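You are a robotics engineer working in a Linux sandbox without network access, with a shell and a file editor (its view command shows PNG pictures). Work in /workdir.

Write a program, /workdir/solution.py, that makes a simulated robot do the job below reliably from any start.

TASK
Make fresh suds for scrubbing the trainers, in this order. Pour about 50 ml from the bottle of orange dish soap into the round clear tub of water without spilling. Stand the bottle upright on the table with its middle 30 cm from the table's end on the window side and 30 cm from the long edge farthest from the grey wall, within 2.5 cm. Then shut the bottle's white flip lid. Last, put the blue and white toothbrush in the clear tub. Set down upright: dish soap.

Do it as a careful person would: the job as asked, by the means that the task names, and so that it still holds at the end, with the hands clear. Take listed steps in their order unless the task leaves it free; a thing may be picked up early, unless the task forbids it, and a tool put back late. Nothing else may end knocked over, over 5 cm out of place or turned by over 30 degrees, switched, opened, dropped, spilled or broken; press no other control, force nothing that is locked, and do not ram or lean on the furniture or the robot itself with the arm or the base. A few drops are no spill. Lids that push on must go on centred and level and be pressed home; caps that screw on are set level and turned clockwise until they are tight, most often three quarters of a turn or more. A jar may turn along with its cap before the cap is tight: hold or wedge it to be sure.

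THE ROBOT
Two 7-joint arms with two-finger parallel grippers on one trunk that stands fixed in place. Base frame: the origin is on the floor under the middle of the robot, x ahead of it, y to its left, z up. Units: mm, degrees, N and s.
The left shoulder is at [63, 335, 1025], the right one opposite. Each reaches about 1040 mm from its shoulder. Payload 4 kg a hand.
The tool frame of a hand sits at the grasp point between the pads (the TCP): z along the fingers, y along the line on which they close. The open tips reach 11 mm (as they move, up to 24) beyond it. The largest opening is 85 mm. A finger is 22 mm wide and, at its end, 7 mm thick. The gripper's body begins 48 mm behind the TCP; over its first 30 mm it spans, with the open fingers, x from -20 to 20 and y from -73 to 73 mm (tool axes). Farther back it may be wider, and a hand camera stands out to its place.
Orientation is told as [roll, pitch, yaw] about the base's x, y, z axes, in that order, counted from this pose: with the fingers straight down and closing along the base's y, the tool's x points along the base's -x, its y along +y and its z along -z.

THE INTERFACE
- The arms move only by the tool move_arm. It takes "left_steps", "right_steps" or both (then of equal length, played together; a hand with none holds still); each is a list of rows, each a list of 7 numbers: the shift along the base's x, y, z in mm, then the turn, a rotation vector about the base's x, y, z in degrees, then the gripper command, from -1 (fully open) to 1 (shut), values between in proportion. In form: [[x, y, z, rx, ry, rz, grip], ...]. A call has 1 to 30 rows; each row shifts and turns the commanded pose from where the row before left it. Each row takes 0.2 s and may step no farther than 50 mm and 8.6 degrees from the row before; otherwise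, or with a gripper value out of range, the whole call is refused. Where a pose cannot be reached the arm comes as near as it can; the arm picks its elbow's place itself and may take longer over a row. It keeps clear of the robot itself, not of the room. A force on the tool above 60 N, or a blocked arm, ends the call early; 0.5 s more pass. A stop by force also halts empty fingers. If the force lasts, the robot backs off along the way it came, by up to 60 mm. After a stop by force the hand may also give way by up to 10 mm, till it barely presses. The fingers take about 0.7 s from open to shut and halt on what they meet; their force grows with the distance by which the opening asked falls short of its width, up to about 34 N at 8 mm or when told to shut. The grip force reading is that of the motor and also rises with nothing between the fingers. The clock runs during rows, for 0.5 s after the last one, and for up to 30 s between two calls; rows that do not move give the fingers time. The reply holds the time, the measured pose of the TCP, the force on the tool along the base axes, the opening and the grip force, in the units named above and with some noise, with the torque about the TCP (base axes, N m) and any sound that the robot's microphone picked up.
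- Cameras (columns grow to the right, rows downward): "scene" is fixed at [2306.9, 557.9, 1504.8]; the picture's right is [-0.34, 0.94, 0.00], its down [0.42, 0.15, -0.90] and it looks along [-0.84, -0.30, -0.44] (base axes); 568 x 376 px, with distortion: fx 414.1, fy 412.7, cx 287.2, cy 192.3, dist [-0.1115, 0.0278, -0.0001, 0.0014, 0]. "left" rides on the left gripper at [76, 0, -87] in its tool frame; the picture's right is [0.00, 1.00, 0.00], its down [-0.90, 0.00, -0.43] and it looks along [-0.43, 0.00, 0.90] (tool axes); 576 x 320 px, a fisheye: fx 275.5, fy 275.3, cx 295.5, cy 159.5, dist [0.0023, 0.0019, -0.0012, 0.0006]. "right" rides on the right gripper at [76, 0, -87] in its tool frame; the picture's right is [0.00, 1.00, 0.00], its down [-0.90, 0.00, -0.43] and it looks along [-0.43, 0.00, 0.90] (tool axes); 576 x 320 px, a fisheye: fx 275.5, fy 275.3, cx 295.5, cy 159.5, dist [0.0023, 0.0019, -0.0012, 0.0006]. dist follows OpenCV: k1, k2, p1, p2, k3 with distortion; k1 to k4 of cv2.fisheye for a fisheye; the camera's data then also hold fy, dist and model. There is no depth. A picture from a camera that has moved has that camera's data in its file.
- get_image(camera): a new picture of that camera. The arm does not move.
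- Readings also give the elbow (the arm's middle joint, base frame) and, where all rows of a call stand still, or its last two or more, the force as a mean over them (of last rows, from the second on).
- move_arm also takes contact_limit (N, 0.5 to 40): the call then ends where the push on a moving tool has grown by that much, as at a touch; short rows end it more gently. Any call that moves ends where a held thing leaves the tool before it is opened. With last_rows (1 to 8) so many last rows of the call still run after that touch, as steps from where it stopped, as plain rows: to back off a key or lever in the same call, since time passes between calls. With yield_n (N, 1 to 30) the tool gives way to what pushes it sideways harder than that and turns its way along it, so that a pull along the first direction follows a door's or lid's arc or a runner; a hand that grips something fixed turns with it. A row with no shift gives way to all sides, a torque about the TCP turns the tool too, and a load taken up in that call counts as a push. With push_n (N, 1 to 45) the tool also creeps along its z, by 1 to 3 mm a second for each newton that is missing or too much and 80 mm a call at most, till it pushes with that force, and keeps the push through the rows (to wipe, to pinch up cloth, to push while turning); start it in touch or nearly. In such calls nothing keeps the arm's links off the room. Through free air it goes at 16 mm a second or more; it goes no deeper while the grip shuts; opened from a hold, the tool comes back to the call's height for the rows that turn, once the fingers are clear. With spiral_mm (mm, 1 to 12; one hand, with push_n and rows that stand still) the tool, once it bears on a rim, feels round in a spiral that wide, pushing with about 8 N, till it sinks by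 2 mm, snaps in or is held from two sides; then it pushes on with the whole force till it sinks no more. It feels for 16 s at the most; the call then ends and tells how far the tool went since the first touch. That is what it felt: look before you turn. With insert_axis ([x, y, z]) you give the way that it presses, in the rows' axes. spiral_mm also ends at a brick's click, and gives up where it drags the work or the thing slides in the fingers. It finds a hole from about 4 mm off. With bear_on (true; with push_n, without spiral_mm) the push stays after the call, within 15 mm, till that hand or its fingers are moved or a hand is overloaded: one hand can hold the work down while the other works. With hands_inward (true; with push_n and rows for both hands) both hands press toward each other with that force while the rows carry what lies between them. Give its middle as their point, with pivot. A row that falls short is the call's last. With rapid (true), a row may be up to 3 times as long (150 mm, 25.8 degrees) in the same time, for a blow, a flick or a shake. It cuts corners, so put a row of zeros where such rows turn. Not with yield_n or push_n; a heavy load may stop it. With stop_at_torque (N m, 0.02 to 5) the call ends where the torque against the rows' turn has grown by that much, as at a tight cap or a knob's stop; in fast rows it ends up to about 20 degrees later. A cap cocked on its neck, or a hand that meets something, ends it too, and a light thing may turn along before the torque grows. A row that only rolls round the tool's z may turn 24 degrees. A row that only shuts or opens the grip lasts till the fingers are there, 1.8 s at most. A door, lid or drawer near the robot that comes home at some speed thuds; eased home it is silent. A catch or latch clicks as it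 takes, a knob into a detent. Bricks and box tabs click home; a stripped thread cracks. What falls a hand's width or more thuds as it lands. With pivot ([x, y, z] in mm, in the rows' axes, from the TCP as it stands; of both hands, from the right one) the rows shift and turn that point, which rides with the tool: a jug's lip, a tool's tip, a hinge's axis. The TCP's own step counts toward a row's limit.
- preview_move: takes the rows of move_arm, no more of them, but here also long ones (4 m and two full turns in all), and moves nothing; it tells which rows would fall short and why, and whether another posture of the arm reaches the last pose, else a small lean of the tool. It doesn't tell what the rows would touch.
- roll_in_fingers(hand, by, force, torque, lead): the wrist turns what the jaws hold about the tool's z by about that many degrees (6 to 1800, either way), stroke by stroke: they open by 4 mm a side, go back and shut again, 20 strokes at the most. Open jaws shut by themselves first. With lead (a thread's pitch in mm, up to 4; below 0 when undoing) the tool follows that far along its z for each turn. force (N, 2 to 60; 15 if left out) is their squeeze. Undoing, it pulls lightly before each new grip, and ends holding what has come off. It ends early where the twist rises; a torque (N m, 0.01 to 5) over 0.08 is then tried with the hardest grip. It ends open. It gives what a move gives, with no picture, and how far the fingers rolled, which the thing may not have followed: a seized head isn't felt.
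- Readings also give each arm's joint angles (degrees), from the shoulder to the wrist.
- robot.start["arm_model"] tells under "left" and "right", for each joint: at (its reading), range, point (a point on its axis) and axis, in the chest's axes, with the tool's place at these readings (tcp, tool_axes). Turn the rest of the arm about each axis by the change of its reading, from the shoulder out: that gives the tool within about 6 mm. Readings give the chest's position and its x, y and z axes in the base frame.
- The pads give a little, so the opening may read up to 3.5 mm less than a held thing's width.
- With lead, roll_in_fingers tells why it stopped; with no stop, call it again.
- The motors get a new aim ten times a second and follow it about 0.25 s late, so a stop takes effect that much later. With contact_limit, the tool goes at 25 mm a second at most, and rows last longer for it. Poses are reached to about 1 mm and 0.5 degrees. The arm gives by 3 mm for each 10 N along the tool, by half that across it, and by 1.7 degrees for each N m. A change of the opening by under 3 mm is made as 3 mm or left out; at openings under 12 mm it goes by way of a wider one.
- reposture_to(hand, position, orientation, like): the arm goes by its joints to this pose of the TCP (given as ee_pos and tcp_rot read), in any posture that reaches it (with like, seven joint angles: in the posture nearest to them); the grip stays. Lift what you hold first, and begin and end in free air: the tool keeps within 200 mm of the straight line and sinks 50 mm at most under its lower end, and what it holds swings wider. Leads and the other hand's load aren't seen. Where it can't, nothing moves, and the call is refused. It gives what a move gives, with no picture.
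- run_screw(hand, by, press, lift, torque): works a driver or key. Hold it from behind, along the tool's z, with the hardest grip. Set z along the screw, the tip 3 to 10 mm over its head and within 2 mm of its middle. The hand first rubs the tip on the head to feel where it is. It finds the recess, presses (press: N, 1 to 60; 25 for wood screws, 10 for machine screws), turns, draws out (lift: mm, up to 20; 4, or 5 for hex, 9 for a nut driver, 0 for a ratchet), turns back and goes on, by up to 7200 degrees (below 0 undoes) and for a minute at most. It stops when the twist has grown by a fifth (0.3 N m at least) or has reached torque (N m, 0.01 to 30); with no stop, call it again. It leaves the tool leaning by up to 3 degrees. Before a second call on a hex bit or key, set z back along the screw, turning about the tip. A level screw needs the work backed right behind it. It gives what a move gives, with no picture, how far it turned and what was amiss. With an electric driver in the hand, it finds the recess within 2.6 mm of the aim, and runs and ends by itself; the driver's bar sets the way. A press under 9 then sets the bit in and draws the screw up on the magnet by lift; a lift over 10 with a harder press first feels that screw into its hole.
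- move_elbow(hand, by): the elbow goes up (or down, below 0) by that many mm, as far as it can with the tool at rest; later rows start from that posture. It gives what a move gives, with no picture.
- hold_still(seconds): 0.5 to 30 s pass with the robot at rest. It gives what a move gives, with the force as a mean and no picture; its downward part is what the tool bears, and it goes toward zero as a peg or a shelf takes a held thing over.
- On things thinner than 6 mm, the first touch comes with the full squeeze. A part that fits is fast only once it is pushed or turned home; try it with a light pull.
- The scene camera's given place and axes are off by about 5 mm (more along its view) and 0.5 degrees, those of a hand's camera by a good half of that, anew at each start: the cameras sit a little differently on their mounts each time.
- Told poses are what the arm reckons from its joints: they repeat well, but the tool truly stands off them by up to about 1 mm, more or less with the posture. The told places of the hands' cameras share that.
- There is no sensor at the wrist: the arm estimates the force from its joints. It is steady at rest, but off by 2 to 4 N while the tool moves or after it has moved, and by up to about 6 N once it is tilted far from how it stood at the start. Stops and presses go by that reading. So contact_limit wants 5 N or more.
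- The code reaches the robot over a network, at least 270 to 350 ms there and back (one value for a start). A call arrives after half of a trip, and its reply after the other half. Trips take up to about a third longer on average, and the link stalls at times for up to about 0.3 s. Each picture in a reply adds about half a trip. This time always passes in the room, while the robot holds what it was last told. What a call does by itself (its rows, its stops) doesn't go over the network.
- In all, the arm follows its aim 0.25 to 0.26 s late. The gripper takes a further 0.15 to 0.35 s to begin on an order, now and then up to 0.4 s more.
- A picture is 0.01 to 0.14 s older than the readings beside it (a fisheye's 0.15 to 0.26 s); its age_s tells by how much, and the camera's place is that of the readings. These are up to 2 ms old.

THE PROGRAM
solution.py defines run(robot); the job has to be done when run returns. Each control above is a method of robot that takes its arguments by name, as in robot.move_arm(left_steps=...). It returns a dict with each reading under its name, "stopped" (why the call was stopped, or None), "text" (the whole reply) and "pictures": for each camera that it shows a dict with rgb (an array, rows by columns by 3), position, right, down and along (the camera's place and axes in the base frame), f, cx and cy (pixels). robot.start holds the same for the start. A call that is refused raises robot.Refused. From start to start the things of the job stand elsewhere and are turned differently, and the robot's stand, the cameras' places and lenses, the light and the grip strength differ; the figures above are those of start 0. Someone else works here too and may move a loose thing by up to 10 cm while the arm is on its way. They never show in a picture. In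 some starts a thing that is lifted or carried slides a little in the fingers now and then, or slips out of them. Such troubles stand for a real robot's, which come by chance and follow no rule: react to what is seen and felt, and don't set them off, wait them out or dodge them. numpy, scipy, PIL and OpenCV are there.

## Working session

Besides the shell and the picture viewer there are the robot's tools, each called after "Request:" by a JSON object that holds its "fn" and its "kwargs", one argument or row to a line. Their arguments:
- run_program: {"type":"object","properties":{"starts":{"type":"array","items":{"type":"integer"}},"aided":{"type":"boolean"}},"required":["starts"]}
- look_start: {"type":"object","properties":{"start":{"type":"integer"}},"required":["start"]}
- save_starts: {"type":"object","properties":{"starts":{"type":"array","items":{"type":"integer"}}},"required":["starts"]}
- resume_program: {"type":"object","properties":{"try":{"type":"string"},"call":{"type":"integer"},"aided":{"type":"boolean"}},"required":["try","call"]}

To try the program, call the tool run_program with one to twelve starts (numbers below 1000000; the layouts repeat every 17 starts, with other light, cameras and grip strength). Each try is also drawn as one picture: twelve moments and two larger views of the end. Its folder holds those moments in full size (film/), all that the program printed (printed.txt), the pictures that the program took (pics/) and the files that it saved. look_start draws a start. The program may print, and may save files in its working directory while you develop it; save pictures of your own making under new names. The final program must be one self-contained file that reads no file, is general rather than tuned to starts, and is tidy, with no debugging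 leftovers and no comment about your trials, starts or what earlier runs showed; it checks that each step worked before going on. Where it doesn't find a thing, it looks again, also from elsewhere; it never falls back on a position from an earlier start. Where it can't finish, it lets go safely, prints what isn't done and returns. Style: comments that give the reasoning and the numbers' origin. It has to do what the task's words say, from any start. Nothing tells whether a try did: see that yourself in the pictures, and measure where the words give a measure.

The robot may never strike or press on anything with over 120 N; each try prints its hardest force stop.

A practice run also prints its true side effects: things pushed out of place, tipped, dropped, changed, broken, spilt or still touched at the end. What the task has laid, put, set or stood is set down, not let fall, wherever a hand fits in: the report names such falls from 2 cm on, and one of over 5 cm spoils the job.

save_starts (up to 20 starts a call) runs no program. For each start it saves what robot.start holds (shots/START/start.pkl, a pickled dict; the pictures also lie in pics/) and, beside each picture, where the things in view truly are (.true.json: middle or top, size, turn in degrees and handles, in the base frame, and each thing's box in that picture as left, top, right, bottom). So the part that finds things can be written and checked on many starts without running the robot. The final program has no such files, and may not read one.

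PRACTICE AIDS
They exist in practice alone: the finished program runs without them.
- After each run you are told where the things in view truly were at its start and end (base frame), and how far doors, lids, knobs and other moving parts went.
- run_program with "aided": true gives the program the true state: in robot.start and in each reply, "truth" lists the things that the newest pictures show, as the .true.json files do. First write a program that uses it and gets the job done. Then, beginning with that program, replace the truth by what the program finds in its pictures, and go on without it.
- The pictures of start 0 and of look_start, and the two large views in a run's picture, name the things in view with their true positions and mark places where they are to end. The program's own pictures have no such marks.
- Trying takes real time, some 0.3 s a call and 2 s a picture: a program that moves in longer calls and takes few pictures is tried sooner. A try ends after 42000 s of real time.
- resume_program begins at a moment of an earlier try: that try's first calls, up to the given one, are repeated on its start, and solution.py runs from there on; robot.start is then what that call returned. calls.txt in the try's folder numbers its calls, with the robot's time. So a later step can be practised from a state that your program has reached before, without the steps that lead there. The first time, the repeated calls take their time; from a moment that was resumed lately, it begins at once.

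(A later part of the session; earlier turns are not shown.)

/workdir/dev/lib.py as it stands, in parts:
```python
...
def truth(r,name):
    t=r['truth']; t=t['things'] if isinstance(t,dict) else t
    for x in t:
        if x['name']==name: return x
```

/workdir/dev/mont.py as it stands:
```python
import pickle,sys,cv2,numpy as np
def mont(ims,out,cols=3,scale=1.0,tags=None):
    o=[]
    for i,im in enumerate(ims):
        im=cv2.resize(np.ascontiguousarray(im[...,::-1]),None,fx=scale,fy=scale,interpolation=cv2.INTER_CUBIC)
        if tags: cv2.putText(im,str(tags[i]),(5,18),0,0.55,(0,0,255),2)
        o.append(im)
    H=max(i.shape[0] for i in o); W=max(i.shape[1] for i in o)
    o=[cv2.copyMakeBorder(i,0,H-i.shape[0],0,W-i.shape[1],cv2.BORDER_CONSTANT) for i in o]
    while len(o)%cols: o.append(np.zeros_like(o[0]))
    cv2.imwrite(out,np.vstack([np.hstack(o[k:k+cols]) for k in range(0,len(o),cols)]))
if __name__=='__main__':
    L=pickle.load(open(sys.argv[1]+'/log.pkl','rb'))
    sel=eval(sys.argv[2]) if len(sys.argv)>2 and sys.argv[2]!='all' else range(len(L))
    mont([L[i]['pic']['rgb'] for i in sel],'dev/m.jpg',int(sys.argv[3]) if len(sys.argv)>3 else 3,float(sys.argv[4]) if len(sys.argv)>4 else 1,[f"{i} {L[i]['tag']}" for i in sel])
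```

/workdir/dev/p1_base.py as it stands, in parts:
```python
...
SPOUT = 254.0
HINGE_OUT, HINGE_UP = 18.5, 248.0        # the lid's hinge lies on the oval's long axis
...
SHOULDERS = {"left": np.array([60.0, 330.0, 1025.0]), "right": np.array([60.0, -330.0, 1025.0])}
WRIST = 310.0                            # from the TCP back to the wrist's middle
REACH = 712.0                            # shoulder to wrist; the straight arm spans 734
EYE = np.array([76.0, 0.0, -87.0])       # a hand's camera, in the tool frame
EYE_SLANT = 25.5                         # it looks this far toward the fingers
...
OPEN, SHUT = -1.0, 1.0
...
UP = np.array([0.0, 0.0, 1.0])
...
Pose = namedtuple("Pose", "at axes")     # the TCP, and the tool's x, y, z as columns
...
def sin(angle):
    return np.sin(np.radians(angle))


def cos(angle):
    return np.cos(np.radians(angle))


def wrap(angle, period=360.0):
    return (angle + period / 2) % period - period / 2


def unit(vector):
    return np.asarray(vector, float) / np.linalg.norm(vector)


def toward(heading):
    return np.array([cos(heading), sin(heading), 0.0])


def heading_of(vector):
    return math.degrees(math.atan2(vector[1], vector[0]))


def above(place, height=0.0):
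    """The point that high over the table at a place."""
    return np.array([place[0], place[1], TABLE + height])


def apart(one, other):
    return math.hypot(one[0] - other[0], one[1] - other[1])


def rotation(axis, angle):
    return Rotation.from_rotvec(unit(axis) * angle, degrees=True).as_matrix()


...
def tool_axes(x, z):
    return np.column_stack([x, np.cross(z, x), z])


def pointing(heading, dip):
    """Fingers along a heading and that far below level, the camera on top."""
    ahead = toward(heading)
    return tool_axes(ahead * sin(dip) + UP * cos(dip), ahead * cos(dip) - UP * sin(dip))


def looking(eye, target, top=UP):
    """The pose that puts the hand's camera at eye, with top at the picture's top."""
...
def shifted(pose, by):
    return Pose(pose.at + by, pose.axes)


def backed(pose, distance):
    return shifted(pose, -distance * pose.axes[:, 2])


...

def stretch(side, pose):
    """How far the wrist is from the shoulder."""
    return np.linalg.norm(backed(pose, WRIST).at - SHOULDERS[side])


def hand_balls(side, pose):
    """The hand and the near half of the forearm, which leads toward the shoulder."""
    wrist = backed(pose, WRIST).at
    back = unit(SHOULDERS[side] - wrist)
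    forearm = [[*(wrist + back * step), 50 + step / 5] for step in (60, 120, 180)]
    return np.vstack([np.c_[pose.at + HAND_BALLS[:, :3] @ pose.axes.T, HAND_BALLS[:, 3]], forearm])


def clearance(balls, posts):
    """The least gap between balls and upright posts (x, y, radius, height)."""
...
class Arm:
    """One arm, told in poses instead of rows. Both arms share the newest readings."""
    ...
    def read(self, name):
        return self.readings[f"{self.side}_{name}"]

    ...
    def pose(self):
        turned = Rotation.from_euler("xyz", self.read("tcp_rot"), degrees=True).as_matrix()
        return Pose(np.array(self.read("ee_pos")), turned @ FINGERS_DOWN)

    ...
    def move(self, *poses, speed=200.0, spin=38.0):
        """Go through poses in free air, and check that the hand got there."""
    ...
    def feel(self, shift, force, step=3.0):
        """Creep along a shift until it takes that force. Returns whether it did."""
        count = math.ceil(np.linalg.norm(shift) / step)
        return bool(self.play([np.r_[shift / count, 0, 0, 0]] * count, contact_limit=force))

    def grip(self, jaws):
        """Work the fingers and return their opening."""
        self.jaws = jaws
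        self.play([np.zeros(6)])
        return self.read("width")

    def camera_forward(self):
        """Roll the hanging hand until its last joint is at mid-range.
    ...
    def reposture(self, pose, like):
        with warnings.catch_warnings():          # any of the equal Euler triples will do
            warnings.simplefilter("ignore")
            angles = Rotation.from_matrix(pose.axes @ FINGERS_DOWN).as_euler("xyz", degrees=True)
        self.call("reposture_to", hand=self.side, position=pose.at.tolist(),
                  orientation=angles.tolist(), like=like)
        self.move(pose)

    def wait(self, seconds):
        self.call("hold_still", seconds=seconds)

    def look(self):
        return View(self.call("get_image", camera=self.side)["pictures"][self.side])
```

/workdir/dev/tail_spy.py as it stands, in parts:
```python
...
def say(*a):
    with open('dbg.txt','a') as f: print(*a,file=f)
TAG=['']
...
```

```bash
cd /workdir; python3 - <<'E'
s=open('dev/p1_base.py').read()
s=s.replace('''def stretch(side, pose):
    """How far the wrist is from the shoulder."""
    return np.linalg.norm(backed(pose, WRIST).at - SHOULDERS[side])
''','''def in_reach(side, pose, loaded=False):
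    """Whether the arm gets to a pose and, loaded with the bottle, can hold it.

    The shoulder bears the arm's own weight, centred near the wrist, and that of
    hand and bottle, which is about three quarters of it.
    """
    shoulder, wrist = SHOULDERS[side], backed(pose, WRIST).at
    lever = apart(wrist, shoulder) + 0.75 * apart(pose.at, shoulder)
    return np.linalg.norm(wrist - shoulder) <= REACH and (not loaded or lever <= LOADED_LEVER)
''')
s=s.replace('''EYE = np.array''','''LOADED_LEVER = 1280.0                    # a tenth less than the shoulder's motor can hold up
EYE = np.array''',1)
open('dev/p1_base.py','w').write(s)
E
cat > dev/c1.py <<'E'
class View:
    def __init__(s,p): s.p=p
GRIP_DIP=10.
def grip_pose(at,heading,height,deep=-2):
    R=pointing(heading,GRIP_DIP); return Pose(np.array(at)+UP*height+deep*toward(heading),R)
def pour_axes(ph,tilt,beta):
    a=toward(ph)*sin(tilt)+UP*cos(tilt); dn=toward(ph)*cos(tilt)-UP*sin(tilt); n=toward(ph+90)*cos(beta)+dn*sin(beta)
    return a,tool_axes(a*cos(GRIP_DIP)+n*sin(GRIP_DIP),n*cos(GRIP_DIP)-a*sin(GRIP_DIP))
def tru(n): return SPY.truth[n]
def twist(p): return wrap(heading_of(p.axes[:,0])-heading_of(backed(p,WRIST).at-SHOULDERS['left']))
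def run(robot):
    rd=dict(robot.start); L=Arm(robot,'left',rd); R=Arm(robot,'right',rd)
    def pic(a,t): TAG[0]=t; a.look()
    def tb(n='dish soap bottle'): say('   T',{k:v for k,v in tru(n).items() if k in('name','centre','yaw','tilt','now','foot_top_z')})
    tub=above(tru('clear water tub')['centre']); off=tub-above((703,249)); spr=above(tru('clear water sprayer')['centre'])
    posts=[(*(spr[:2]+d),r,h) for d,r,h in(((1,-8),34,160),((7,-36),14,235),((0,0),18,235),((-7,37),14,235))]
    R.camera_forward(); R.move(looking((680,-250,1270),(680,-250,0),toward(0))); pic(R,'surveyR')
    e=above((492+110,-500+200),500)+off; R.move(looking(e,e-UP,toward(0))); pic(R,'corner')
    R.move(looking((620,-80,1270),(660,-80,720),toward(0))); pic(R,'surveyR2')
    L.camera_forward(); SL=looking((560,280,1230),(620,280,720),toward(0)); L.move(SL); pic(L,'surveyL')
    L.move(looking((560,420,1230),(620,380,720),toward(0))); pic(L,'surveyL2')
    HO=above((480,0),270)
    L.reposture(Pose(HO+[0,200,130],pointing(-70,10)),[0,30,0,110,90,-75,-40])
    R.reposture(Pose(np.array([700.,-200,1130]),pointing(30,10)),[0,50,0,100,0,-60,0])
    for attempt in range(3):
        t=tru('dish soap bottle'); b=above(t['centre']); want=(t['yaw']+180+60)%180-60
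        h=next(h for h in np.arange(want,-1,-2.) if in_reach('right',grip_pose(b,h,150),True) and in_reach('right',backed(grip_pose(b,h,150),85)))
        say('bottle',b,want,h); o=want-h
        hl=min(h,60); R.move(looking(b-200*toward(hl)+UP*400,b+UP*110)); pic(R,'bottlelook')
        if apart(tru('dish soap bottle')['centre'],b)>3: say('MOVED'); continue
        g=grip_pose(b,h,150,39.5-math.hypot(42*cos(o),27*sin(o))); R.move(shifted(backed(g,90),UP*10)); pic(R,'pre')
        if apart(tru('dish soap bottle')['centre'],b)>3: say('MOVED'); continue
        R.move(backed(g,45),speed=80); pic(R,'half')
        if apart(tru('dish soap bottle')['centre'],b)>3: say('MOVED'); R.move(backed(g,90)); continue
        R.move(g,speed=60); pic(R,'at')
        R.grip(SHUT); break
    deep=39.5-math.hypot(42*cos(o),27*sin(o))
    R.move(shifted(R.pose,UP*20),speed=60); pic(R,'lifted'); tb()
    front=95.
    R.move(shifted(R.pose,UP*80),grip_pose(b+UP*270,min(h,60),150,deep),grip_pose(HO,front-o,150,deep)); pic(L,'offered0'); tb()
    gl=grip_pose(HO,front-180,100); L.move(backed(gl,100)); pic(L,'offered'); tb()
    L.move(gl,speed=80); L.grip(SHUT); pic(L,'both'); tb(); R.grip(OPEN); R.move(backed(R.pose,90),speed=100); pic(R,'given'); tb()
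    def level_pose(z): e=HO-230*toward(front)+UP*z; return looking(e,e+toward(front)*cos(15)-UP*sin(15))
    LV=level_pose(75); R.move(LV); pic(R,'level'); tb()
    ph=-120; st=above(tub,270)-154*toward(ph); S=grip_pose(st,ph+90,100); say('station',in_reach('left',S,True))
    L.move(S)
    W=looking(tub-300*toward(65)+UP*450,tub+UP*150); R.move(shifted(LV,UP*100),W); pic(R,'watch'); tb()
    for k in range(3): L.wait(0.5)
    R.move(shifted(LV,UP*100),LV); L.move(gl); pic(R,'level2'); tb()
    gr=grip_pose(HO,front,150); R.move(backed(gr,90)); R.move(gr,speed=80); R.grip(SHUT); L.grip(OPEN); L.move(backed(L.pose,100),speed=100); pic(L,'back'); tb()
    goal=above((792,-200))+off; hg=next(h for h in range(45,-1,-3) if in_reach('right',grip_pose(goal,h,150),True) and in_reach('right',grip_pose(goal+UP*270,h,150),True)); G=grip_pose(goal,hg,150)
    R.move(shifted(G,UP*270),shifted(G,UP*35)); R.feel(-UP*60,6); R.grip(OPEN); R.move(shifted(backed(R.pose,100),UP*15)); pic(R,'set'); tb()
    R.jaws=SHUT
    LK=looking(goal-170*toward(hg)+UP*400,goal+UP*150); R.move(LK); pic(R,'lidopen')
    t=tru('dish soap bottle'); b=above(t['centre']); hd=(t['yaw']+180+60)%180-60; f=toward(hd); A=pointing(hd,20); say('set',b-goal,hd,t['tilt'])
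    def tip(u,v): return Pose(b+f*(u-HINGE_OUT)+UP*(HINGE_UP+v)-24*A[:,2]+11*A[:,0],A)
    R.move(tip(-35,28)); pic(R,'lid0'); R.move(tip(28,24),speed=30); pic(R,'lid1'); tb('dish soap flip lid')
    for F in(8,12,15):
        R.feel(-UP*22,F,step=1.5); txt=rd['text']; say(txt[-300:]); pic(R,f'press{F}'); tb('dish soap flip lid')
        if 'click' in txt.lower(): break
    R.move(shifted(R.pose,UP*25),speed=30); R.move(LK); pic(R,'lidshut'); tb('dish soap flip lid'); tb()
    R.move(looking(goal-200*toward(hg)+UP*290,goal+UP*220)); pic(R,'lidshut2')
    R.move(shifted(R.pose,UP*130))
    # empty-handed rehearsal of the pour
    def pp(tilt,beta=10,z=165):
        a,X=pour_axes(ph,tilt,beta); return Pose(tub+UP*z-5*toward(ph)-a*(SPOUT-100),X)
    say('pour',clearance(hand_balls('left',pp(95)),posts),in_reach('left',pp(95),True),hand_balls('left',pp(95))[:,2].min())
    L.move(S); L.move(pp(85)); L.move(pp(100)); L.move(S)
    # brush
    L.reposture(SL,[20,10,20,95,0,55,0]); pic(L,'surveyL')
    for attempt in range(3):
        t=tru('blue toothbrush'); c=np.array(t['centre']); al=toward(t['yaw']); head=c+92*al
        L.move(looking(above(c,330)+[-30,0,0],c,toward(0))); pic(L,'brush330')
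        if apart(tru('blue toothbrush')['centre'],c)>3: say('MOVED'); continue
        best=None
        for flip in(1,-1):
          for lean in(0,12,-12,24,-24):
            z=-UP*cos(lean)+al*sin(lean); X=tool_axes(flip*(al*cos(lean)+UP*sin(lean)),z); pt=head-150*al
            pick=Pose(above(pt,2+11*abs(sin(lean)))-23.5*z,X)
            if not in_reach('left',pick) or abs(twist(pick))>135: continue
            cp=min(clearance(hand_balls('left',shifted(pick,UP*u)),posts) for u in(0,100,200))
            for hd in range(60,211,15):
              for roll in(0,15,-15,30,-30):
                hp=tub-44*toward(hd)+UP*12; rim=tub+68*toward(hd)+UP*68; a2=unit(hp-rim)
                B1=tool_axes(al,UP); B2=rotation(a2,roll)@tool_axes(a2,unit(UP-a2*a2[2])); T=B2@B1.T
                put=Pose(hp+T@(pick.at-head),T@X)
                if not in_reach('left',put) or not in_reach('left',backed(put,80)) or abs(twist(put))>135 or abs(twist(put)-twist(pick))>160: continue
                cc=min(cp,min(clearance(hand_balls('left',shifted(put,UP*u)),posts) for u in(0,100,200)))
                cost=abs(lean)+abs(roll)*.7+abs(hd-120)*.1+3*max(0,40-cc)+abs(twist(pick))*.05
                if best is None or cost<best[0]: best=(cost,flip,lean,hd,roll,cc,pick,put)
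        say('brush plan',best[:6]); pick,put=best[6:]
        L.jaws=0.0; L.move(Pose(above(pick.at,290),pick.axes)); L.move(backed(pick,90)); pic(L,'brushpre')
        if apart(tru('blue toothbrush')['centre'],c)>3: say('MOVED'); L.move(Pose(above(pick.at,290),pick.axes)); continue
        break
    L.move(backed(pick,15)); L.move(pick,speed=40); pic(L,'brushat'); L.grip(SHUT); L.move(shifted(pick,UP*40),speed=80); pic(L,'brushlift'); tb('blue toothbrush')
    L.move(Pose(above(pick.at,290),pick.axes),Pose(above(put.at,290),put.axes)); pic(L,'overtub'); tb('blue toothbrush')
    L.move(shifted(put,UP*25)); L.move(put,speed=40); pic(L,'put'); tb('blue toothbrush'); L.grip(0.2); L.move(backed(put,80),speed=100); pic(L,'let'); tb('blue toothbrush')
    L.jaws=OPEN; L.move(Pose(above(put.at,330),put.axes)); L.move(looking(above(tub,380)+[-120,50,0],above(tub,40),toward(0))); pic(L,'tubend'); tb('blue toothbrush')
E
cat dev/p1_base.py dev/c1.py dev/tail_spy.py > solution.py; python3 -c "import solution"
```

```text
(no output)
```

Request:
{"fn": "run_program", "kwargs": {
  "starts": [3],
  "aided": true
}}

```text
start 3: the program ran to its end; ended at 190 s after 94 calls; force stops 0; side effects: none; picture: runs/010_start3/film.png
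truly, at the start (base frame, mm): dish soap bottle middle [633.0, 23.0, 843.0], turned -72.0 degrees; clear water tub middle [803.0, 299.0, 748.0], turned 180.0 degrees; dish soap flip lid middle [640.0, 2.0, 987.0], turned to 88.0 degrees (shut 0.0, open 150.0); blue toothbrush middle [656.0, 460.0, 728.0], turned 41.0 degrees; water sprayer trigger middle [669.0, 198.0, 908.0], turned to -0.0 degrees (shut 0.0, open 24.0); red brush pot middle [632.0, -118.0, 763.0], turned 180.0 degrees; clear water sprayer middle [676.0, 158.0, 837.0], turned -80.0 degrees
truly, at the end (base frame, mm): dish soap bottle middle [895.0, -149.0, 843.0], turned -134.0 degrees; clear water tub middle [803.0, 299.0, 748.0], turned 180.0 degrees; dish soap flip lid middle [895.0, -149.0, 973.0], turned to -0.0 degrees (shut 0.0, open 150.0); blue toothbrush middle [637.0, 481.0, 722.0], turned 42.0 degrees; beige shoelace middle [692.0, 394.0, 722.0]; beige shoelace middle [698.0, 389.0, 723.0]; water sprayer trigger middle [669.0, 198.0, 908.0], turned to -0.0 degrees (shut 0.0, open 24.0); clear water sprayer middle [676.0, 158.0, 837.0], turned -80.0 degrees; long shoe brush middle [946.0, 369.0, 762.0], turned -94.0 degrees; green brush pot middle [732.0, -100.0, 763.0], turned 180.0 degrees; red brush pot middle [632.0, -118.0, 763.0], turned 180.0 degrees; yellow soap tub middle [851.0, 119.0, 764.0], turned -163.0 degrees
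truly, parts that move: dish soap flip lid turns from 0 (shut) to 150 (open) degrees: 88 at the start, -0 to 88.1 on the way, -0 at the end; water sprayer trigger turns from 0 (shut) to 24 (open) degrees: -0 at the start, -0 to -0 on the way, -0 at the end; white right trainer tongue turns from 0 (shut) to 150 (open) degrees: 150 at the start, 150 to 150 on the way, 150 at the end
 pic(L,'brushat'); L.grip(SHUT); L.move(shifted(pick,UP*40),speed=80); pic(L,'brushlift'); tb('blue toothbrush')
                                                                                    ~~~~~~^^^^^^^^^^^^^^^^^^^^^^^^^^^^^^
  File "solution.py", line 226, in move
    raise Trouble(f"the {self.side} hand ended {miss:.0f} mm and {askew:.0f} degrees "
                  f"off its aim ({stopped or 'not stopped'})")
<run_path>.Trouble: the left hand ended 2 mm and 1 degrees off its aim (stopped in row 3 (left hand): the held thing left the tool; the commanded pose is now the measured one)
```

```bash
cd /workdir; sed 's/_run_code\///; s/ F=/ F/; s/, /,/g' runs/010_start3/dbg.txt | cut -c1-210 | tail -n +16 | head -125; python3 dev/mont.py runs/010_start3 "range(12,33)" 4 0.8
```

```text
#16 [41] t=38.8 reposture/move 1 right p=[700.7,-200.8,1129.7] F[2.7,3.3,2.9]  w=85.1 q=[-30,27,-36,113,41,-35,-14] el=[222,-430,1400]  
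bottle [633.  23. 720.] 108.0 108.0
#17 [43] t=41.2 move 8 right p=[551.4,-117.8,1011.7] F[2.4,4.0,1.5]  w=85.1 q=[-36,31,-46,118,99,-29,-48] el=[225,-461,1389]  
#18 [45] PIC 8 right bottlelook
#19 [48] t=45.2 move 9 right p=[661.7,-63.3,896.1] F[-0.4,3.8,1.0]  w=85.1 q=[-10,85,-34,34,140,-94,-66] el=[471,-408,1067]  
#20 [50] PIC 9 right pre
#21 [52] t=47.9 move 3 right p=[647.9,-22.2,877.4] F[-0.3,3.6,1.7]  w=85.1 q=[-8,84,-33,41,138,-87,-63] el=[473,-394,1074]  
#22 [53] PIC 10 right half
#23 [55] t=50.5 move 6 right p=[632.8,21.4,869.7] F[-0.9,2.6,0.4]  w=85.1 q=[-6,84,-36,45,138,-81,-61] el=[475,-379,1076]  
#24 [57] PIC 11 right at
#25 [60] t=53.3 grip 1 right p=[633.2,21.1,869.9] F[-0.5,2.8,0.4] [-0.72,2.64,0.43] w=54.1 q=[-6,84,-36,45,138,-81,-61] el=[475,-379,1076]  
#26 [62] t=54.6 move 2 right p=[633.3,21.0,889.7] F[-0.7,3.4,-2.0]  w=54.1 q=[-6,81,-35,46,138,-81,-62] el=[473,-380,1091]  
#27 [64] PIC 12 right lifted
   T {'name': 'dish soap bottle','centre': [633.0,22.0,856.0],'yaw': -72.0,'tilt': 2,'foot_top_z': [731.0,981.0]}
#28 [74] t=59.9 move 18 right p=[480.1,-2.7,1139.5] F[1.1,4.0,-3.4]  w=54.1 q=[-32,42,-58,99,123,-56,-63] el=[293,-486,1339]  
#29 [76] PIC 13 left offered0
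   T {'name': 'dish soap bottle','centre': [481.0,-1.0,1102.0],'yaw': -85.0,'tilt': 2,'foot_top_z': [977.0,1227.0]}
#30 [80] t=62.6 move 3 left p=[471.4,100.5,1108.3] F[1.0,-1.5,0.8]  w=85.1 q=[-11,26,0,113,101,-86,-40] el=[243,370,1402]  
#31 [82] PIC 14 left offered
   T {'name': 'dish soap bottle','centre': [481.0,-1.0,1102.0],'yaw': -85.0,'tilt': 2,'foot_top_z': [977.0,1227.0]}
#32 [88] t=66.5 move 9 left p=[479.5,1.3,1089.9] F[0.2,-1.1,-0.1]  w=85.1 q=[0,29,-5,114,90,-74,-38] el=[264,336,1393]  
#33 [93] t=68.7 grip 1 left p=[479.7,1.7,1089.7] F[1.4,-0.8,0.5] [0.73,-1.03,0.21] w=54.1 q=[0,29,-5,114,90,-74,-38] el=[264,336,1393]  
#34 [94] PIC 15 left both
   T {'name': 'dish soap bottle','centre': [480.0,-1.0,1102.0],'yaw': -85.0,'tilt': 2,'foot_top_z': [977.0,1227.0]}
#35 [98] t=70.8 grip 1 right p=[480.2,-2.6,1139.6] F[0.7,4.0,1.3] [0.48,4.0,0.17] w=85.1 q=[-32,42,-58,99,123,-56,-63] el=[293,-485,1339]  
#36 [102] t=73.1 move 7 right p=[488.6,-91.3,1156.1] F[0.5,4.4,2.3]  w=85.1 q=[-42,41,-56,95,128,-68,-66] el=[259,-518,1344]  
#37 [104] PIC 16 right given
   T {'name': 'dish soap bottle','centre': [480.0,-1.0,1101.0],'yaw': -85.0,'tilt': 2,'foot_top_z': [976.0,1226.0]}
#38 [108] t=75.6 move 6 right p=[491.5,-129.1,1005.7] F[1.5,3.9,2.5]  w=85.1 q=[-43,74,-51,100,130,-68,-39] el=[349,-611,1144]  
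#39 [109] PIC 17 right level
   T {'name': 'dish soap bottle','centre': [480.0,-1.0,1101.0],'yaw': -85.0,'tilt': 2,'foot_top_z': [976.0,1226.0]}
station True
#40 [118] t=80.4 move 17 left p=[878.9,433.9,1089.0] F[-3.3,-2.4,-1.7]  w=54.1 q=[-20,52,11,65,77,-60,-65] el=[370,448,1283]  
#41 [125] t=83.8 move 13 right p=[699.5,79.0,1069.2] F[1.0,4.0,2.3]  w=85.1 q=[-8,49,-44,82,113,-22,-68] el=[369,-380,1306]  
#42 [126] PIC 18 right watch
   T {'name': 'dish soap bottle','centre': [880.0,433.0,1096.0],'yaw': -30.0,'tilt': 0,'foot_top_z': [972.0,1220.0]}
#43 [129] t=85.7 wait hold_still right p=[699.7,79.1,1069.2] F[1.1,4.1,2.3] [1.14,4.0,2.37] w=85.1 q=[-8,49,-44,82,113,-22,-68] el=[369,-380,1306]  
#44 [132] t=87.0 wait hold_still right p=[699.7,79.1,1069.2] F[1.1,4.0,2.3] [1.15,4.01,2.36] w=85.1 q=[-8,49,-44,82,113,-22,-68] el=[369,-380,1306]  
#45 [134] t=88.4 wait hold_still right p=[699.7,79.1,1069.2] F[1.1,3.9,2.4] [1.15,4.0,2.34] w=85.1 q=[-8,49,-44,82,113,-22,-68] el=[369,-380,1306]  
#46 [141] t=92.0 move 13 right p=[491.5,-130.3,1005.8] F[-0.5,3.4,2.3]  w=85.1 q=[-43,74,-51,100,130,-68,-39] el=[349,-611,1147]  
#47 [151] t=97.0 move 17 left p=[479.6,2.1,1090.5] F[1.8,-1.0,0.4]  w=54.1 q=[0,29,-4,114,90,-75,-38] el=[264,335,1393]  
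#48 [153] PIC 19 right level2
   T {'name': 'dish soap bottle','centre': [480.0,2.0,1092.0],'yaw': -85.0,'tilt': 2,'foot_top_z': [967.0,1217.0]}
#49 [157] t=99.5 move 6 right p=[487.4,-89.5,1155.4] F[0.5,2.1,0.9]  w=85.1 q=[-42,41,-56,96,128,-68,-66] el=[259,-518,1345]  
#50 [162] t=102.0 move 8 right p=[480.4,-2.5,1139.5] F[0.9,3.1,2.4]  w=85.1 q=[-32,42,-57,99,123,-56,-62] el=[294,-485,1339]  
#51 [166] t=104.1 grip 1 right p=[479.8,-2.2,1139.5] F[-0.6,2.2,2.5] [-0.18,2.75,2.35] w=54.1 q=[-32,42,-57,99,123,-56,-62] el=[293,-485,1339]  
#52 [170] t=106.5 grip 1 left p=[479.1,1.1,1091.5] F[0.8,-1.1,0.0] [0.91,-1.53,-1.08] w=85.1 q=[0,29,-4,114,90,-75,-38] el=[263,334,1394]  
#53 [175] t=108.9 move 8 left p=[470.9,100.4,1108.9] F[1.3,-1.6,-1.2]  w=85.1 q=[-11,26,0,113,101,-86,-40] el=[243,372,1402]  
#54 [176] PIC 20 left back
   T {'name': 'dish soap bottle','centre': [481.0,1.0,1092.0],'yaw': -85.0,'tilt': 2,'foot_top_z': [967.0,1216.0]}
#55 [188] t=115.2 move 21 right p=[891.2,-151.3,905.9] F[1.5,3.3,2.6]  w=54.1 q=[-25,81,-55,64,109,-22,-39] el=[432,-514,1093]  
#56 [192] t=117.6 feel 20 right p=[891.3,-151.6,895.5] F[1.7,3.4,3.7]  w=54.1 q=[-25,83,-55,64,108,-22,-37] el=[434,-514,1084] stopped in row 8 (right hand): the force on the tool changed by as much as was aske
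#57 [195] t=119.8 grip 1 right p=[890.6,-150.8,894.0] F[2.3,4.3,3.9] [2.29,3.91,3.33] w=85.1 q=[-25,82,-55,64,108,-22,-37] el=[434,-514,1085]  
#58 [197] t=121.3 move 3 right p=[821.4,-220.3,926.0] F[1.5,3.2,2.9]  w=85.1 q=[-39,78,-60,81,106,-20,-30] el=[373,-596,1117]  
#59 [198] PIC 21 right set
   T {'name': 'dish soap bottle','centre': [895.0,-149.0,843.0],'yaw': -134.0,'tilt': 0,'foot_top_z': [720.0,967.0]}
#60 [200] t=123.7 move 3 right p=[798.1,-244.7,1011.2] F[3.3,3.9,1.3]  w=0.0 q=[-21,45,-18,77,117,-39,-79] el=[336,-440,1322]  
#61 [201] PIC 22 right lidopen
set [3. 1. 0.] 46.0 0
#62 [203] t=125.6 move 2 right p=[844.0,-200.9,1014.0] F[2.3,4.9,2.2]  w=0.0 q=[-21,54,-27,72,106,-35,-65] el=[373,-458,1275]  
#63 [204] PIC 23 right lid0
#64 [210] t=129.6 move 13 right p=[888.5,-155.7,1011.3] F[2.4,3.6,1.2]  w=0.0 q=[-12,58,-22,61,110,-35,-75] el=[405,-412,1251]  
#65 [211] PIC 24 right lid1
   T {'name': 'dish soap flip lid','centre': [892.0,-153.0,981.0],'now': 28.4}
#66 [219] t=134.1 feel 15 right p=[889.0,-156.0,998.2] F[1.2,3.4,5.0]  w=0.0 q=[-14,59,-24,61,109,-34,-72] el=[409,-420,1241] stopped in row 15 (right hand): the force on the tool changed by as much as was aske
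 tool's z of: [100.0,-280.0]
chest position: [-0.1,-0.0,1024.9]
chest axes: [[1.0,0.0,0.0001],[0.0,1.0,0.0],[-0.0001,0.0,1.0]]
stopped in row 15 (right hand): the force on the tool changed by as much as was asked; the commanded pose now lies on the row's line,as far along as the tool got
#67 [220] PIC 25 right press8
   T {'name': 'dish soap flip lid','centre': [895.0,-150.0,975.0],'now': 5.9}
#68 [226] t=137.8 feel 15 right p=[889.1,-156.1,998.2] F[1.1,2.6,5.5]  w=0.0 q=[-13,59,-24,62,109,-34,-71] el=[409,-420,1241] stopped in row 12 (right hand): the force on the tool changed by as much as was aske
 tool's z of: [100.0,-280.0]
chest position: [-0.1,-0.0,1024.9]
chest axes: [[1.0,0.0,0.0001],[0.0,1.0,0.0],[-0.0001,0.0,1.0]]
stopped in row 12 (right hand): the force on the tool changed by as much as was asked; the commanded pose now lies on the row's line,as far along as the tool got
#69 [228] PIC 26 right press12
   T {'name': 'dish soap flip lid','centre': [895.0,-150.0,975.0],'now': 5.7}
#70 [236] t=142.4 feel 15 right p=[889.3,-155.4,995.3] F[3.2,2.9,4.2]  w=0.0 q=[-13,60,-24,62,108,-34,-70] el=[411,-419,1240] stopped in row 15 (right hand): the force on the tool changed by as much as was aske
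 [100.0,-280.0]
chest position: [-0.1,-0.0,1024.9]
chest axes: [[1.0,0.0,0.0001],[0.0,1.0,0.0],[-0.0001,0.0,1.0]]
heard: click
stopped in row 15 (right hand): the force on the tool changed by as much as was asked; the commanded pose now lies on the row's line,as far along as the tool got
#71 [238] PIC 27 right press15
   T {'name': 'dish soap flip lid','centre': [895.0,-149.0,973.0],'now': -0.0}
#72 [241] t=145.2 move 7 right p=[888.0,-155.7,1018.9] F[2.2,4.1,1.9]  w=0.0 q=[-12,57,-21,60,110,-35,-76] el=[403,-409,1255]  
#73 [244] t=147.2 move 6 right p=[798.0,-244.4,1010.3] F[2.1,3.4,2.2]  w=0.0 q=[-20,45,-16,77,116,-40,-78] el=[337,-435,1324]  
#74 [245] PIC 28 right lidshut
   T {'name': 'dish soap flip lid','centre': [895.0,-149.0,973.0],'now': -0.0}
   T {'name': 'dish soap bottle','centre': [895.0,-149.0,843.0],'yaw': -134.0,'tilt': 0,'foot_top_z': [720.0,967.0]}
#75 [248] t=150.2 move 7 right p=[817.6,-224.6,944.3] F[1.2,3.5,3.4]  w=0.0 q=[-34,78,-42,80,82,-50,-14] el=[397,-564,1118]  
#76 [249] PIC 29 right lidshut2
#77 [252] t=152.8 move 6 right p=[818.0,-224.4,1074.7] F[1.4,3.4,3.5]  w=0.0 q=[-35,64,-45,82,81,-46,-24] el=[363,-551,1216]  
pour 183.1742617613837 True 861.8742000954263
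#78 [257] t=157.1 move 16 left p=[877.8,433.7,1091.0] F[-0.7,-1.4,1.0]  w=85.1 q=[-20,52,10,65,77,-59,-65] el=[368,449,1285]  
#79 [261] t=160.7 move 14 left p=[882.8,435.3,871.3] F[-0.7,-1.9,-1.5]  w=85.1 q=[-12,70,20,75,46,-65,48] el=[446,416,1169]  
#80 [263] t=162.1 move 2 left p=[881.0,435.5,911.0] F[-1.1,-2.5,-1.2]  w=85.1 q=[-8,66,23,80,41,-66,62] el=[440,391,1196]  
#81 [267] t=166.1 move 16 left p=[879.0,432.4,1090.8] F[-1.3,-1.9,-2.1]  w=85.1 q=[-21,52,8,65,78,-58,-65] el=[367,454,1285]  
#82 [275] t=172.4 reposture reposture_to left p=[541.8,279.8,1116.3] F[-2.7,-2.0,1.5]  w=85.1 q=[20,2,12,101,6,46,-11] el=[74,331,1445]  
#83 [276] t=173.4 reposture/move 1 left p=[542.3,279.7,1115.1] F[-2.9,-1.5,1.7]  w=85.1 q=[20,2,12,101,6,46,-11] el=[74,331,1445]  
#84 [277] PIC 30 left surveyL
#85 [280] t=176.6 move 9 left p=[605.3,461.1,936.7] F[-2.3,0.1,-1.3]  w=85.1 q=[-12,24,10,107,-37,24,50] el=[228,370,1409]  
#86 [281] PIC 31 left brush330
brush plan (13.577334294791594,1,0,105,15,53.84243026313925)
#87 [285] t=179.8 move 9 left p=[611.8,421.6,1011.1] F[-1.4,-0.5,0.9]  w=42.2 q=[9,39,38,63,-23,85,-16] el=[324,296,1351]  
#88 [287] t=182.0 move 7 left p=[612.7,421.9,834.7] F[-0.7,-1.1,1.7]  w=42.2 q=[8,49,34,79,-28,61,-11] el=[375,290,1300]  
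#89 [289] PIC 32 left brushpre
#90 [290] t=183.8 move 2 left p=[612.8,422.2,760.8] F[-0.9,-0.4,1.8]  w=42.2 q=[7,55,30,82,-31,52,-9] el=[403,295,1266]  
#91 [293] t=185.2 move 2 left p=[611.6,421.7,745.4] F[-0.8,0.3,2.6]  w=42.2 q=[6,56,29,83,-32,50,-8] el=[408,297,1260]  
#92 [295] PIC 33 left brushat
#93 [305] t=187.8 grip 1 left p=[612.4,421.5,747.5] F[-0.8,0.5,3.9] [-0.78,0.35,3.6] w=13.2 q=[6,55,29,83,-32,50,-8] el=[406,298,1261]  
#94 [310] t=189.3 move 3 left p=[611.6,422.0,783.7] F[-1.1,-0.6,1.4]  w=0.0 q=[8,53,32,81,-30,55,-9] el=[394,290,1277] stopped in row 3 (left hand): the held thing left the tool; the commanded pose is now the m
Traceback (most recent call last):
  File "solution.py",line 403,in run
    try: _run(SPY)
         ~~~~^^^^^
  File "solution.py",line 361,in run
    L.move(backed(pick,15)); L.move(pick,speed=40); pic(L,'brushat'); L.grip(SHUT); L.move(shifted(pick,UP*40),speed=80); pic(L,'brushlift'); tb('blue toothbrush')
                                                                                    ~~~~~~^^^^^^^^^^^^^^^^^^^^^^^^^^^^^^
  File "solution.py",line 226,in move
    raise Trouble(f"the {self.side} hand ended {miss:.0f} mm and {askew:.0f} degrees "
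<run_path>.Trouble: the left hand ended 2 mm and 1 degrees off its aim (stopped in row 3 (left hand): the held thing left the tool; the commanded pose is now the measured one)
```

View /workdir/dev/m.jpg

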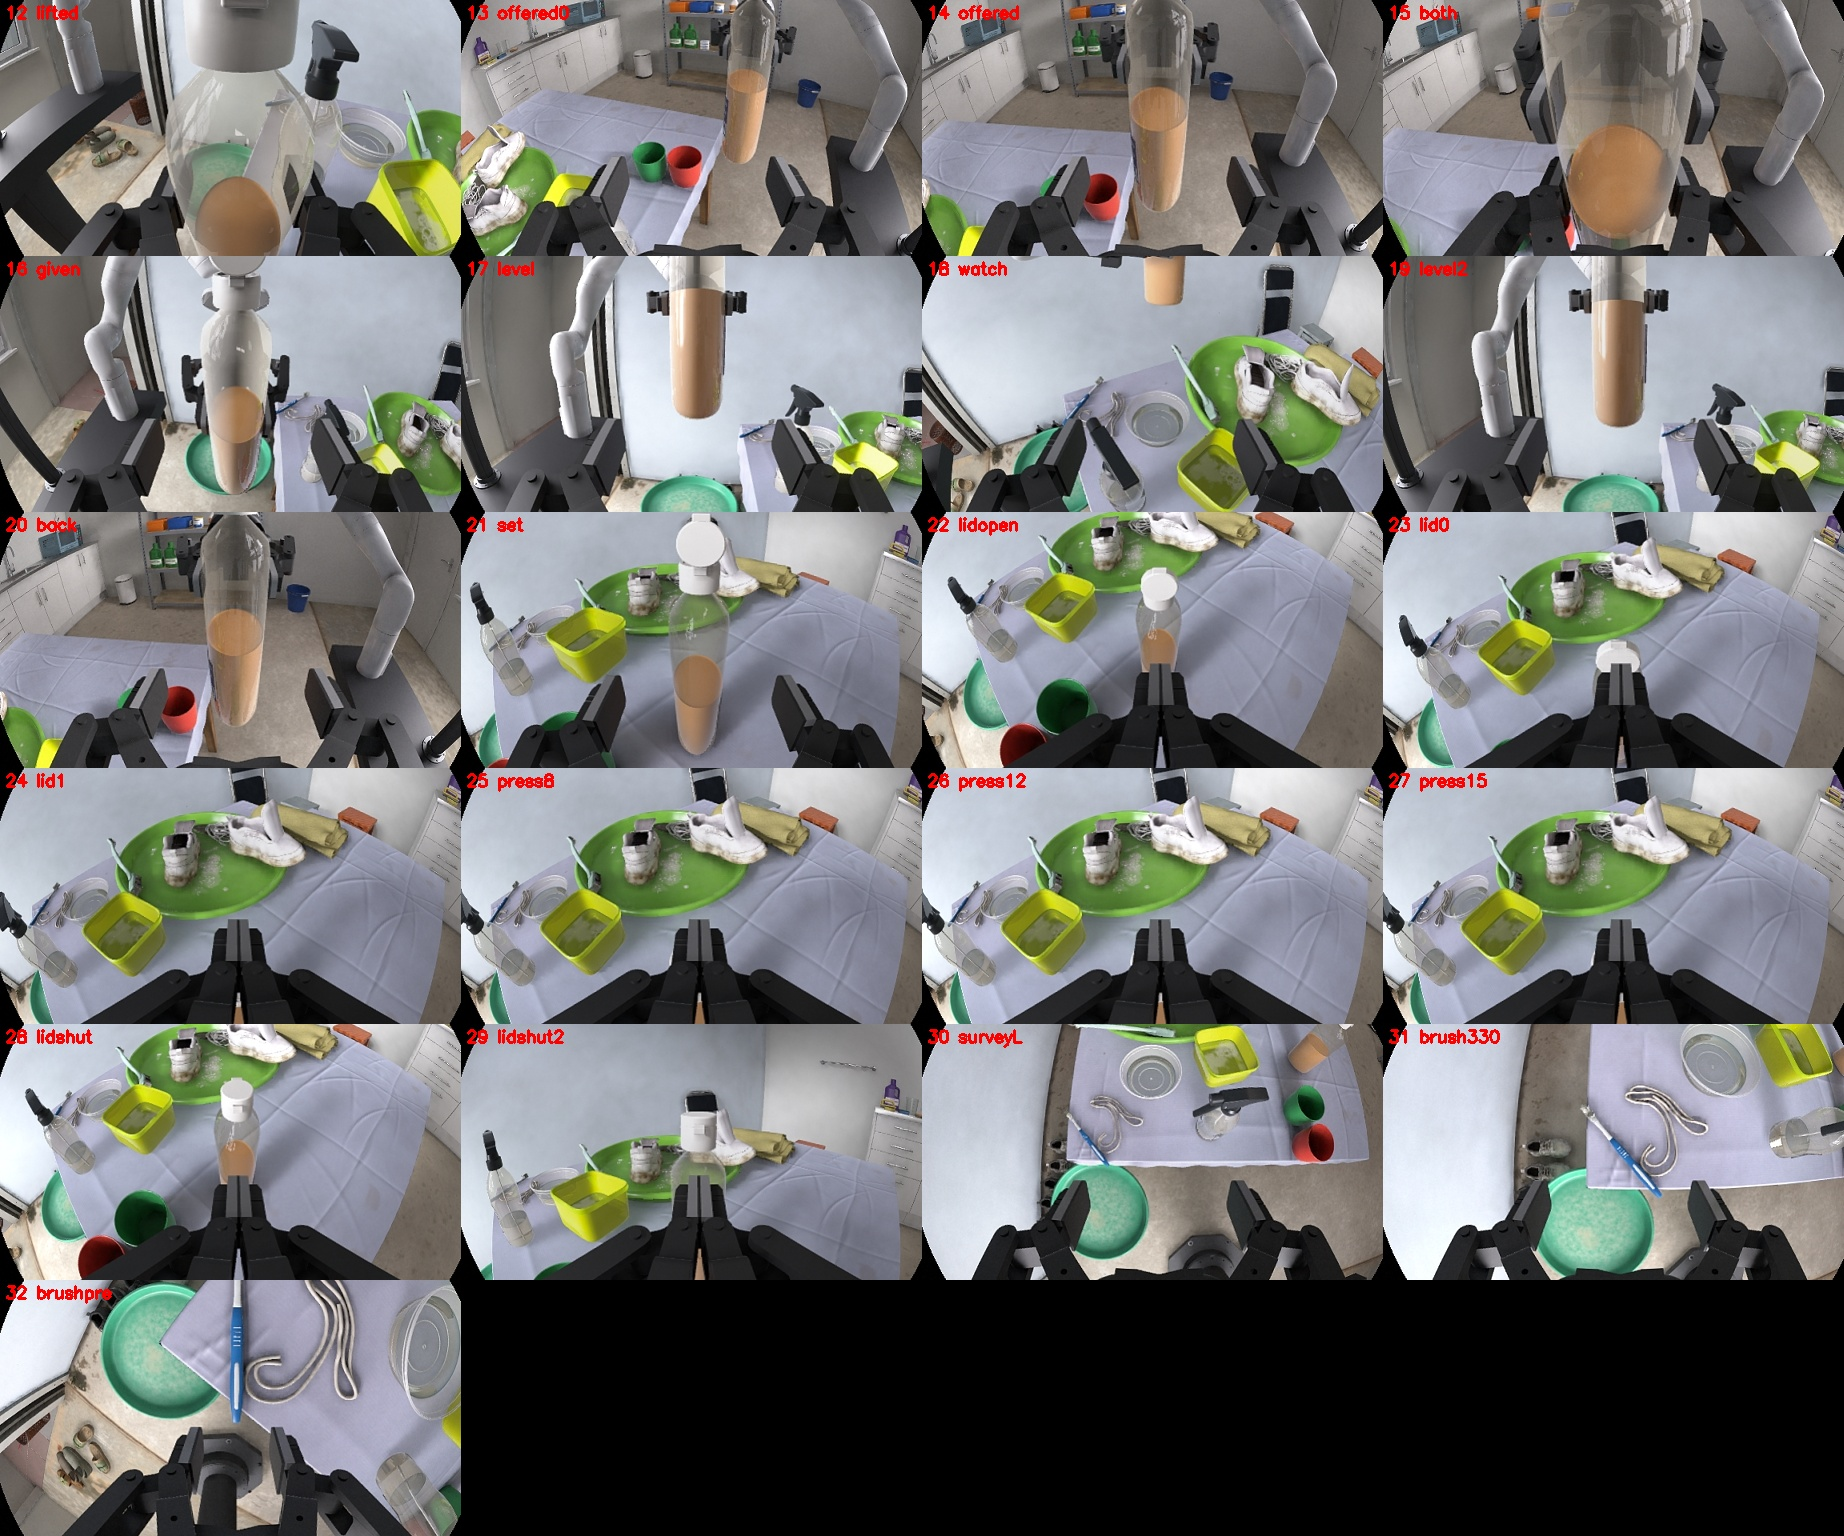

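```bash
cd /workdir
python3 - <<'E'
s=open('dev/c1.py').read()
s=s.replace("HO=above((480,0),270)","HO=above((480,0),285)").replace("b+UP*270","b+UP*285").replace("above(tub,270)","above(tub,285)").replace("goal+UP*270","goal+UP*285").replace("shifted(G,UP*270)","shifted(G,UP*285)").replace("shifted(G,UP*35)); R.feel(-UP*60,6)","shifted(G,UP*40)); R.feel(-UP*60,6)")
s=s.replace("for F in(8,12,15):","for F in(15,25,35,40):").replace("say(txt[-300:]); pic(R,f'press{F}'); tb('dish soap flip lid')","say(F,rd.get('heard'))")
s=s.replace("R.move(tip(-35,28)); pic(R,'lid0'); R.move(tip(28,24),speed=30); pic(R,'lid1'); tb('dish soap flip lid')","R.move(tip(-35,28)); R.move(tip(28,24),speed=30)")
s=s.replace("""    R.jaws=SHUT
    LK=looking(goal-170*toward(hg)+UP*400,goal+UP*150); R.move(LK); pic(R,'lidopen')
""","""    LK=looking(goal-200*toward(hg)+UP*330,goal+UP*170); R.move(LK); pic(R,'lidopen'); R.grip(SHUT)
""")
s=s.replace("R.move(LK); pic(R,'lidshut')","R.move(LK); R.grip(OPEN); pic(R,'lidshut')").replace("    R.move(looking(goal-200*toward(hg)+UP*290,goal+UP*220)); pic(R,'lidshut2')\n","")
s=s.replace("    for k in range(3): L.wait(0.5)\n","")
s=s.replace("W=looking(tub-300*toward(65)+UP*450,tub+UP*150)","W=looking(tub-300*toward(65)+UP*450,tub+UP*200)")
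a=s.index("    for attempt in range(3):\n        t=tru('blue toothbrush')")
body=s[a:]
body=body.replace("""        break
    L.move(backed(pick,15)); L.move(pick,speed=40); pic(L,'brushat'); L.grip(SHUT); L.move(shifted(pick,UP*40),speed=80); pic(L,'brushlift'); tb('blue toothbrush')
    L.move(Pose(above(pick.at,290),pick.axes),Pose(above(put.at,290),put.axes)); pic(L,'overtub'); tb('blue toothbrush')
    L.move(shifted(put,UP*25)); L.move(put,speed=40); pic(L,'put'); tb('blue toothbrush'); L.grip(0.2); L.move(backed(put,80),speed=100); pic(L,'let'); tb('blue toothbrush')
""","""        try:
            L.move(backed(pick,15)); L.move(pick,speed=40); L.grip(SHUT); pic(L,'brushshut'); tb('blue toothbrush'); L.move(shifted(pick,UP*12),speed=40); pic(L,'brushlift'); tb('blue toothbrush')
            L.move(shifted(pick,UP*110),speed=80); pic(L,'brushlift2'); tb('blue toothbrush')
            L.move(Pose(above(pick.at,290),pick.axes),Pose(above(put.at,290),put.axes)); pic(L,'overtub'); tb('blue toothbrush')
            L.move(shifted(put,UP*25)); L.move(put,speed=40); pic(L,'put'); tb('blue toothbrush'); L.grip(0.2); L.move(backed(put,80),speed=100); pic(L,'let'); tb('blue toothbrush')
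            break
        except Trouble as e:
            say('TROUBLE',e); L.jaws=OPEN; L.move(Pose(above(L.pose.at,290),L.pose.axes)); L.move(SL); pic(L,'lost'); tb('blue toothbrush')
""")
open('dev/c1.py','w').write(s[:a]+body)
E
cat dev/p1_base.py dev/c1.py dev/tail_spy.py > solution.py; python3 -c "import solution"
```

```text
(no output)
```

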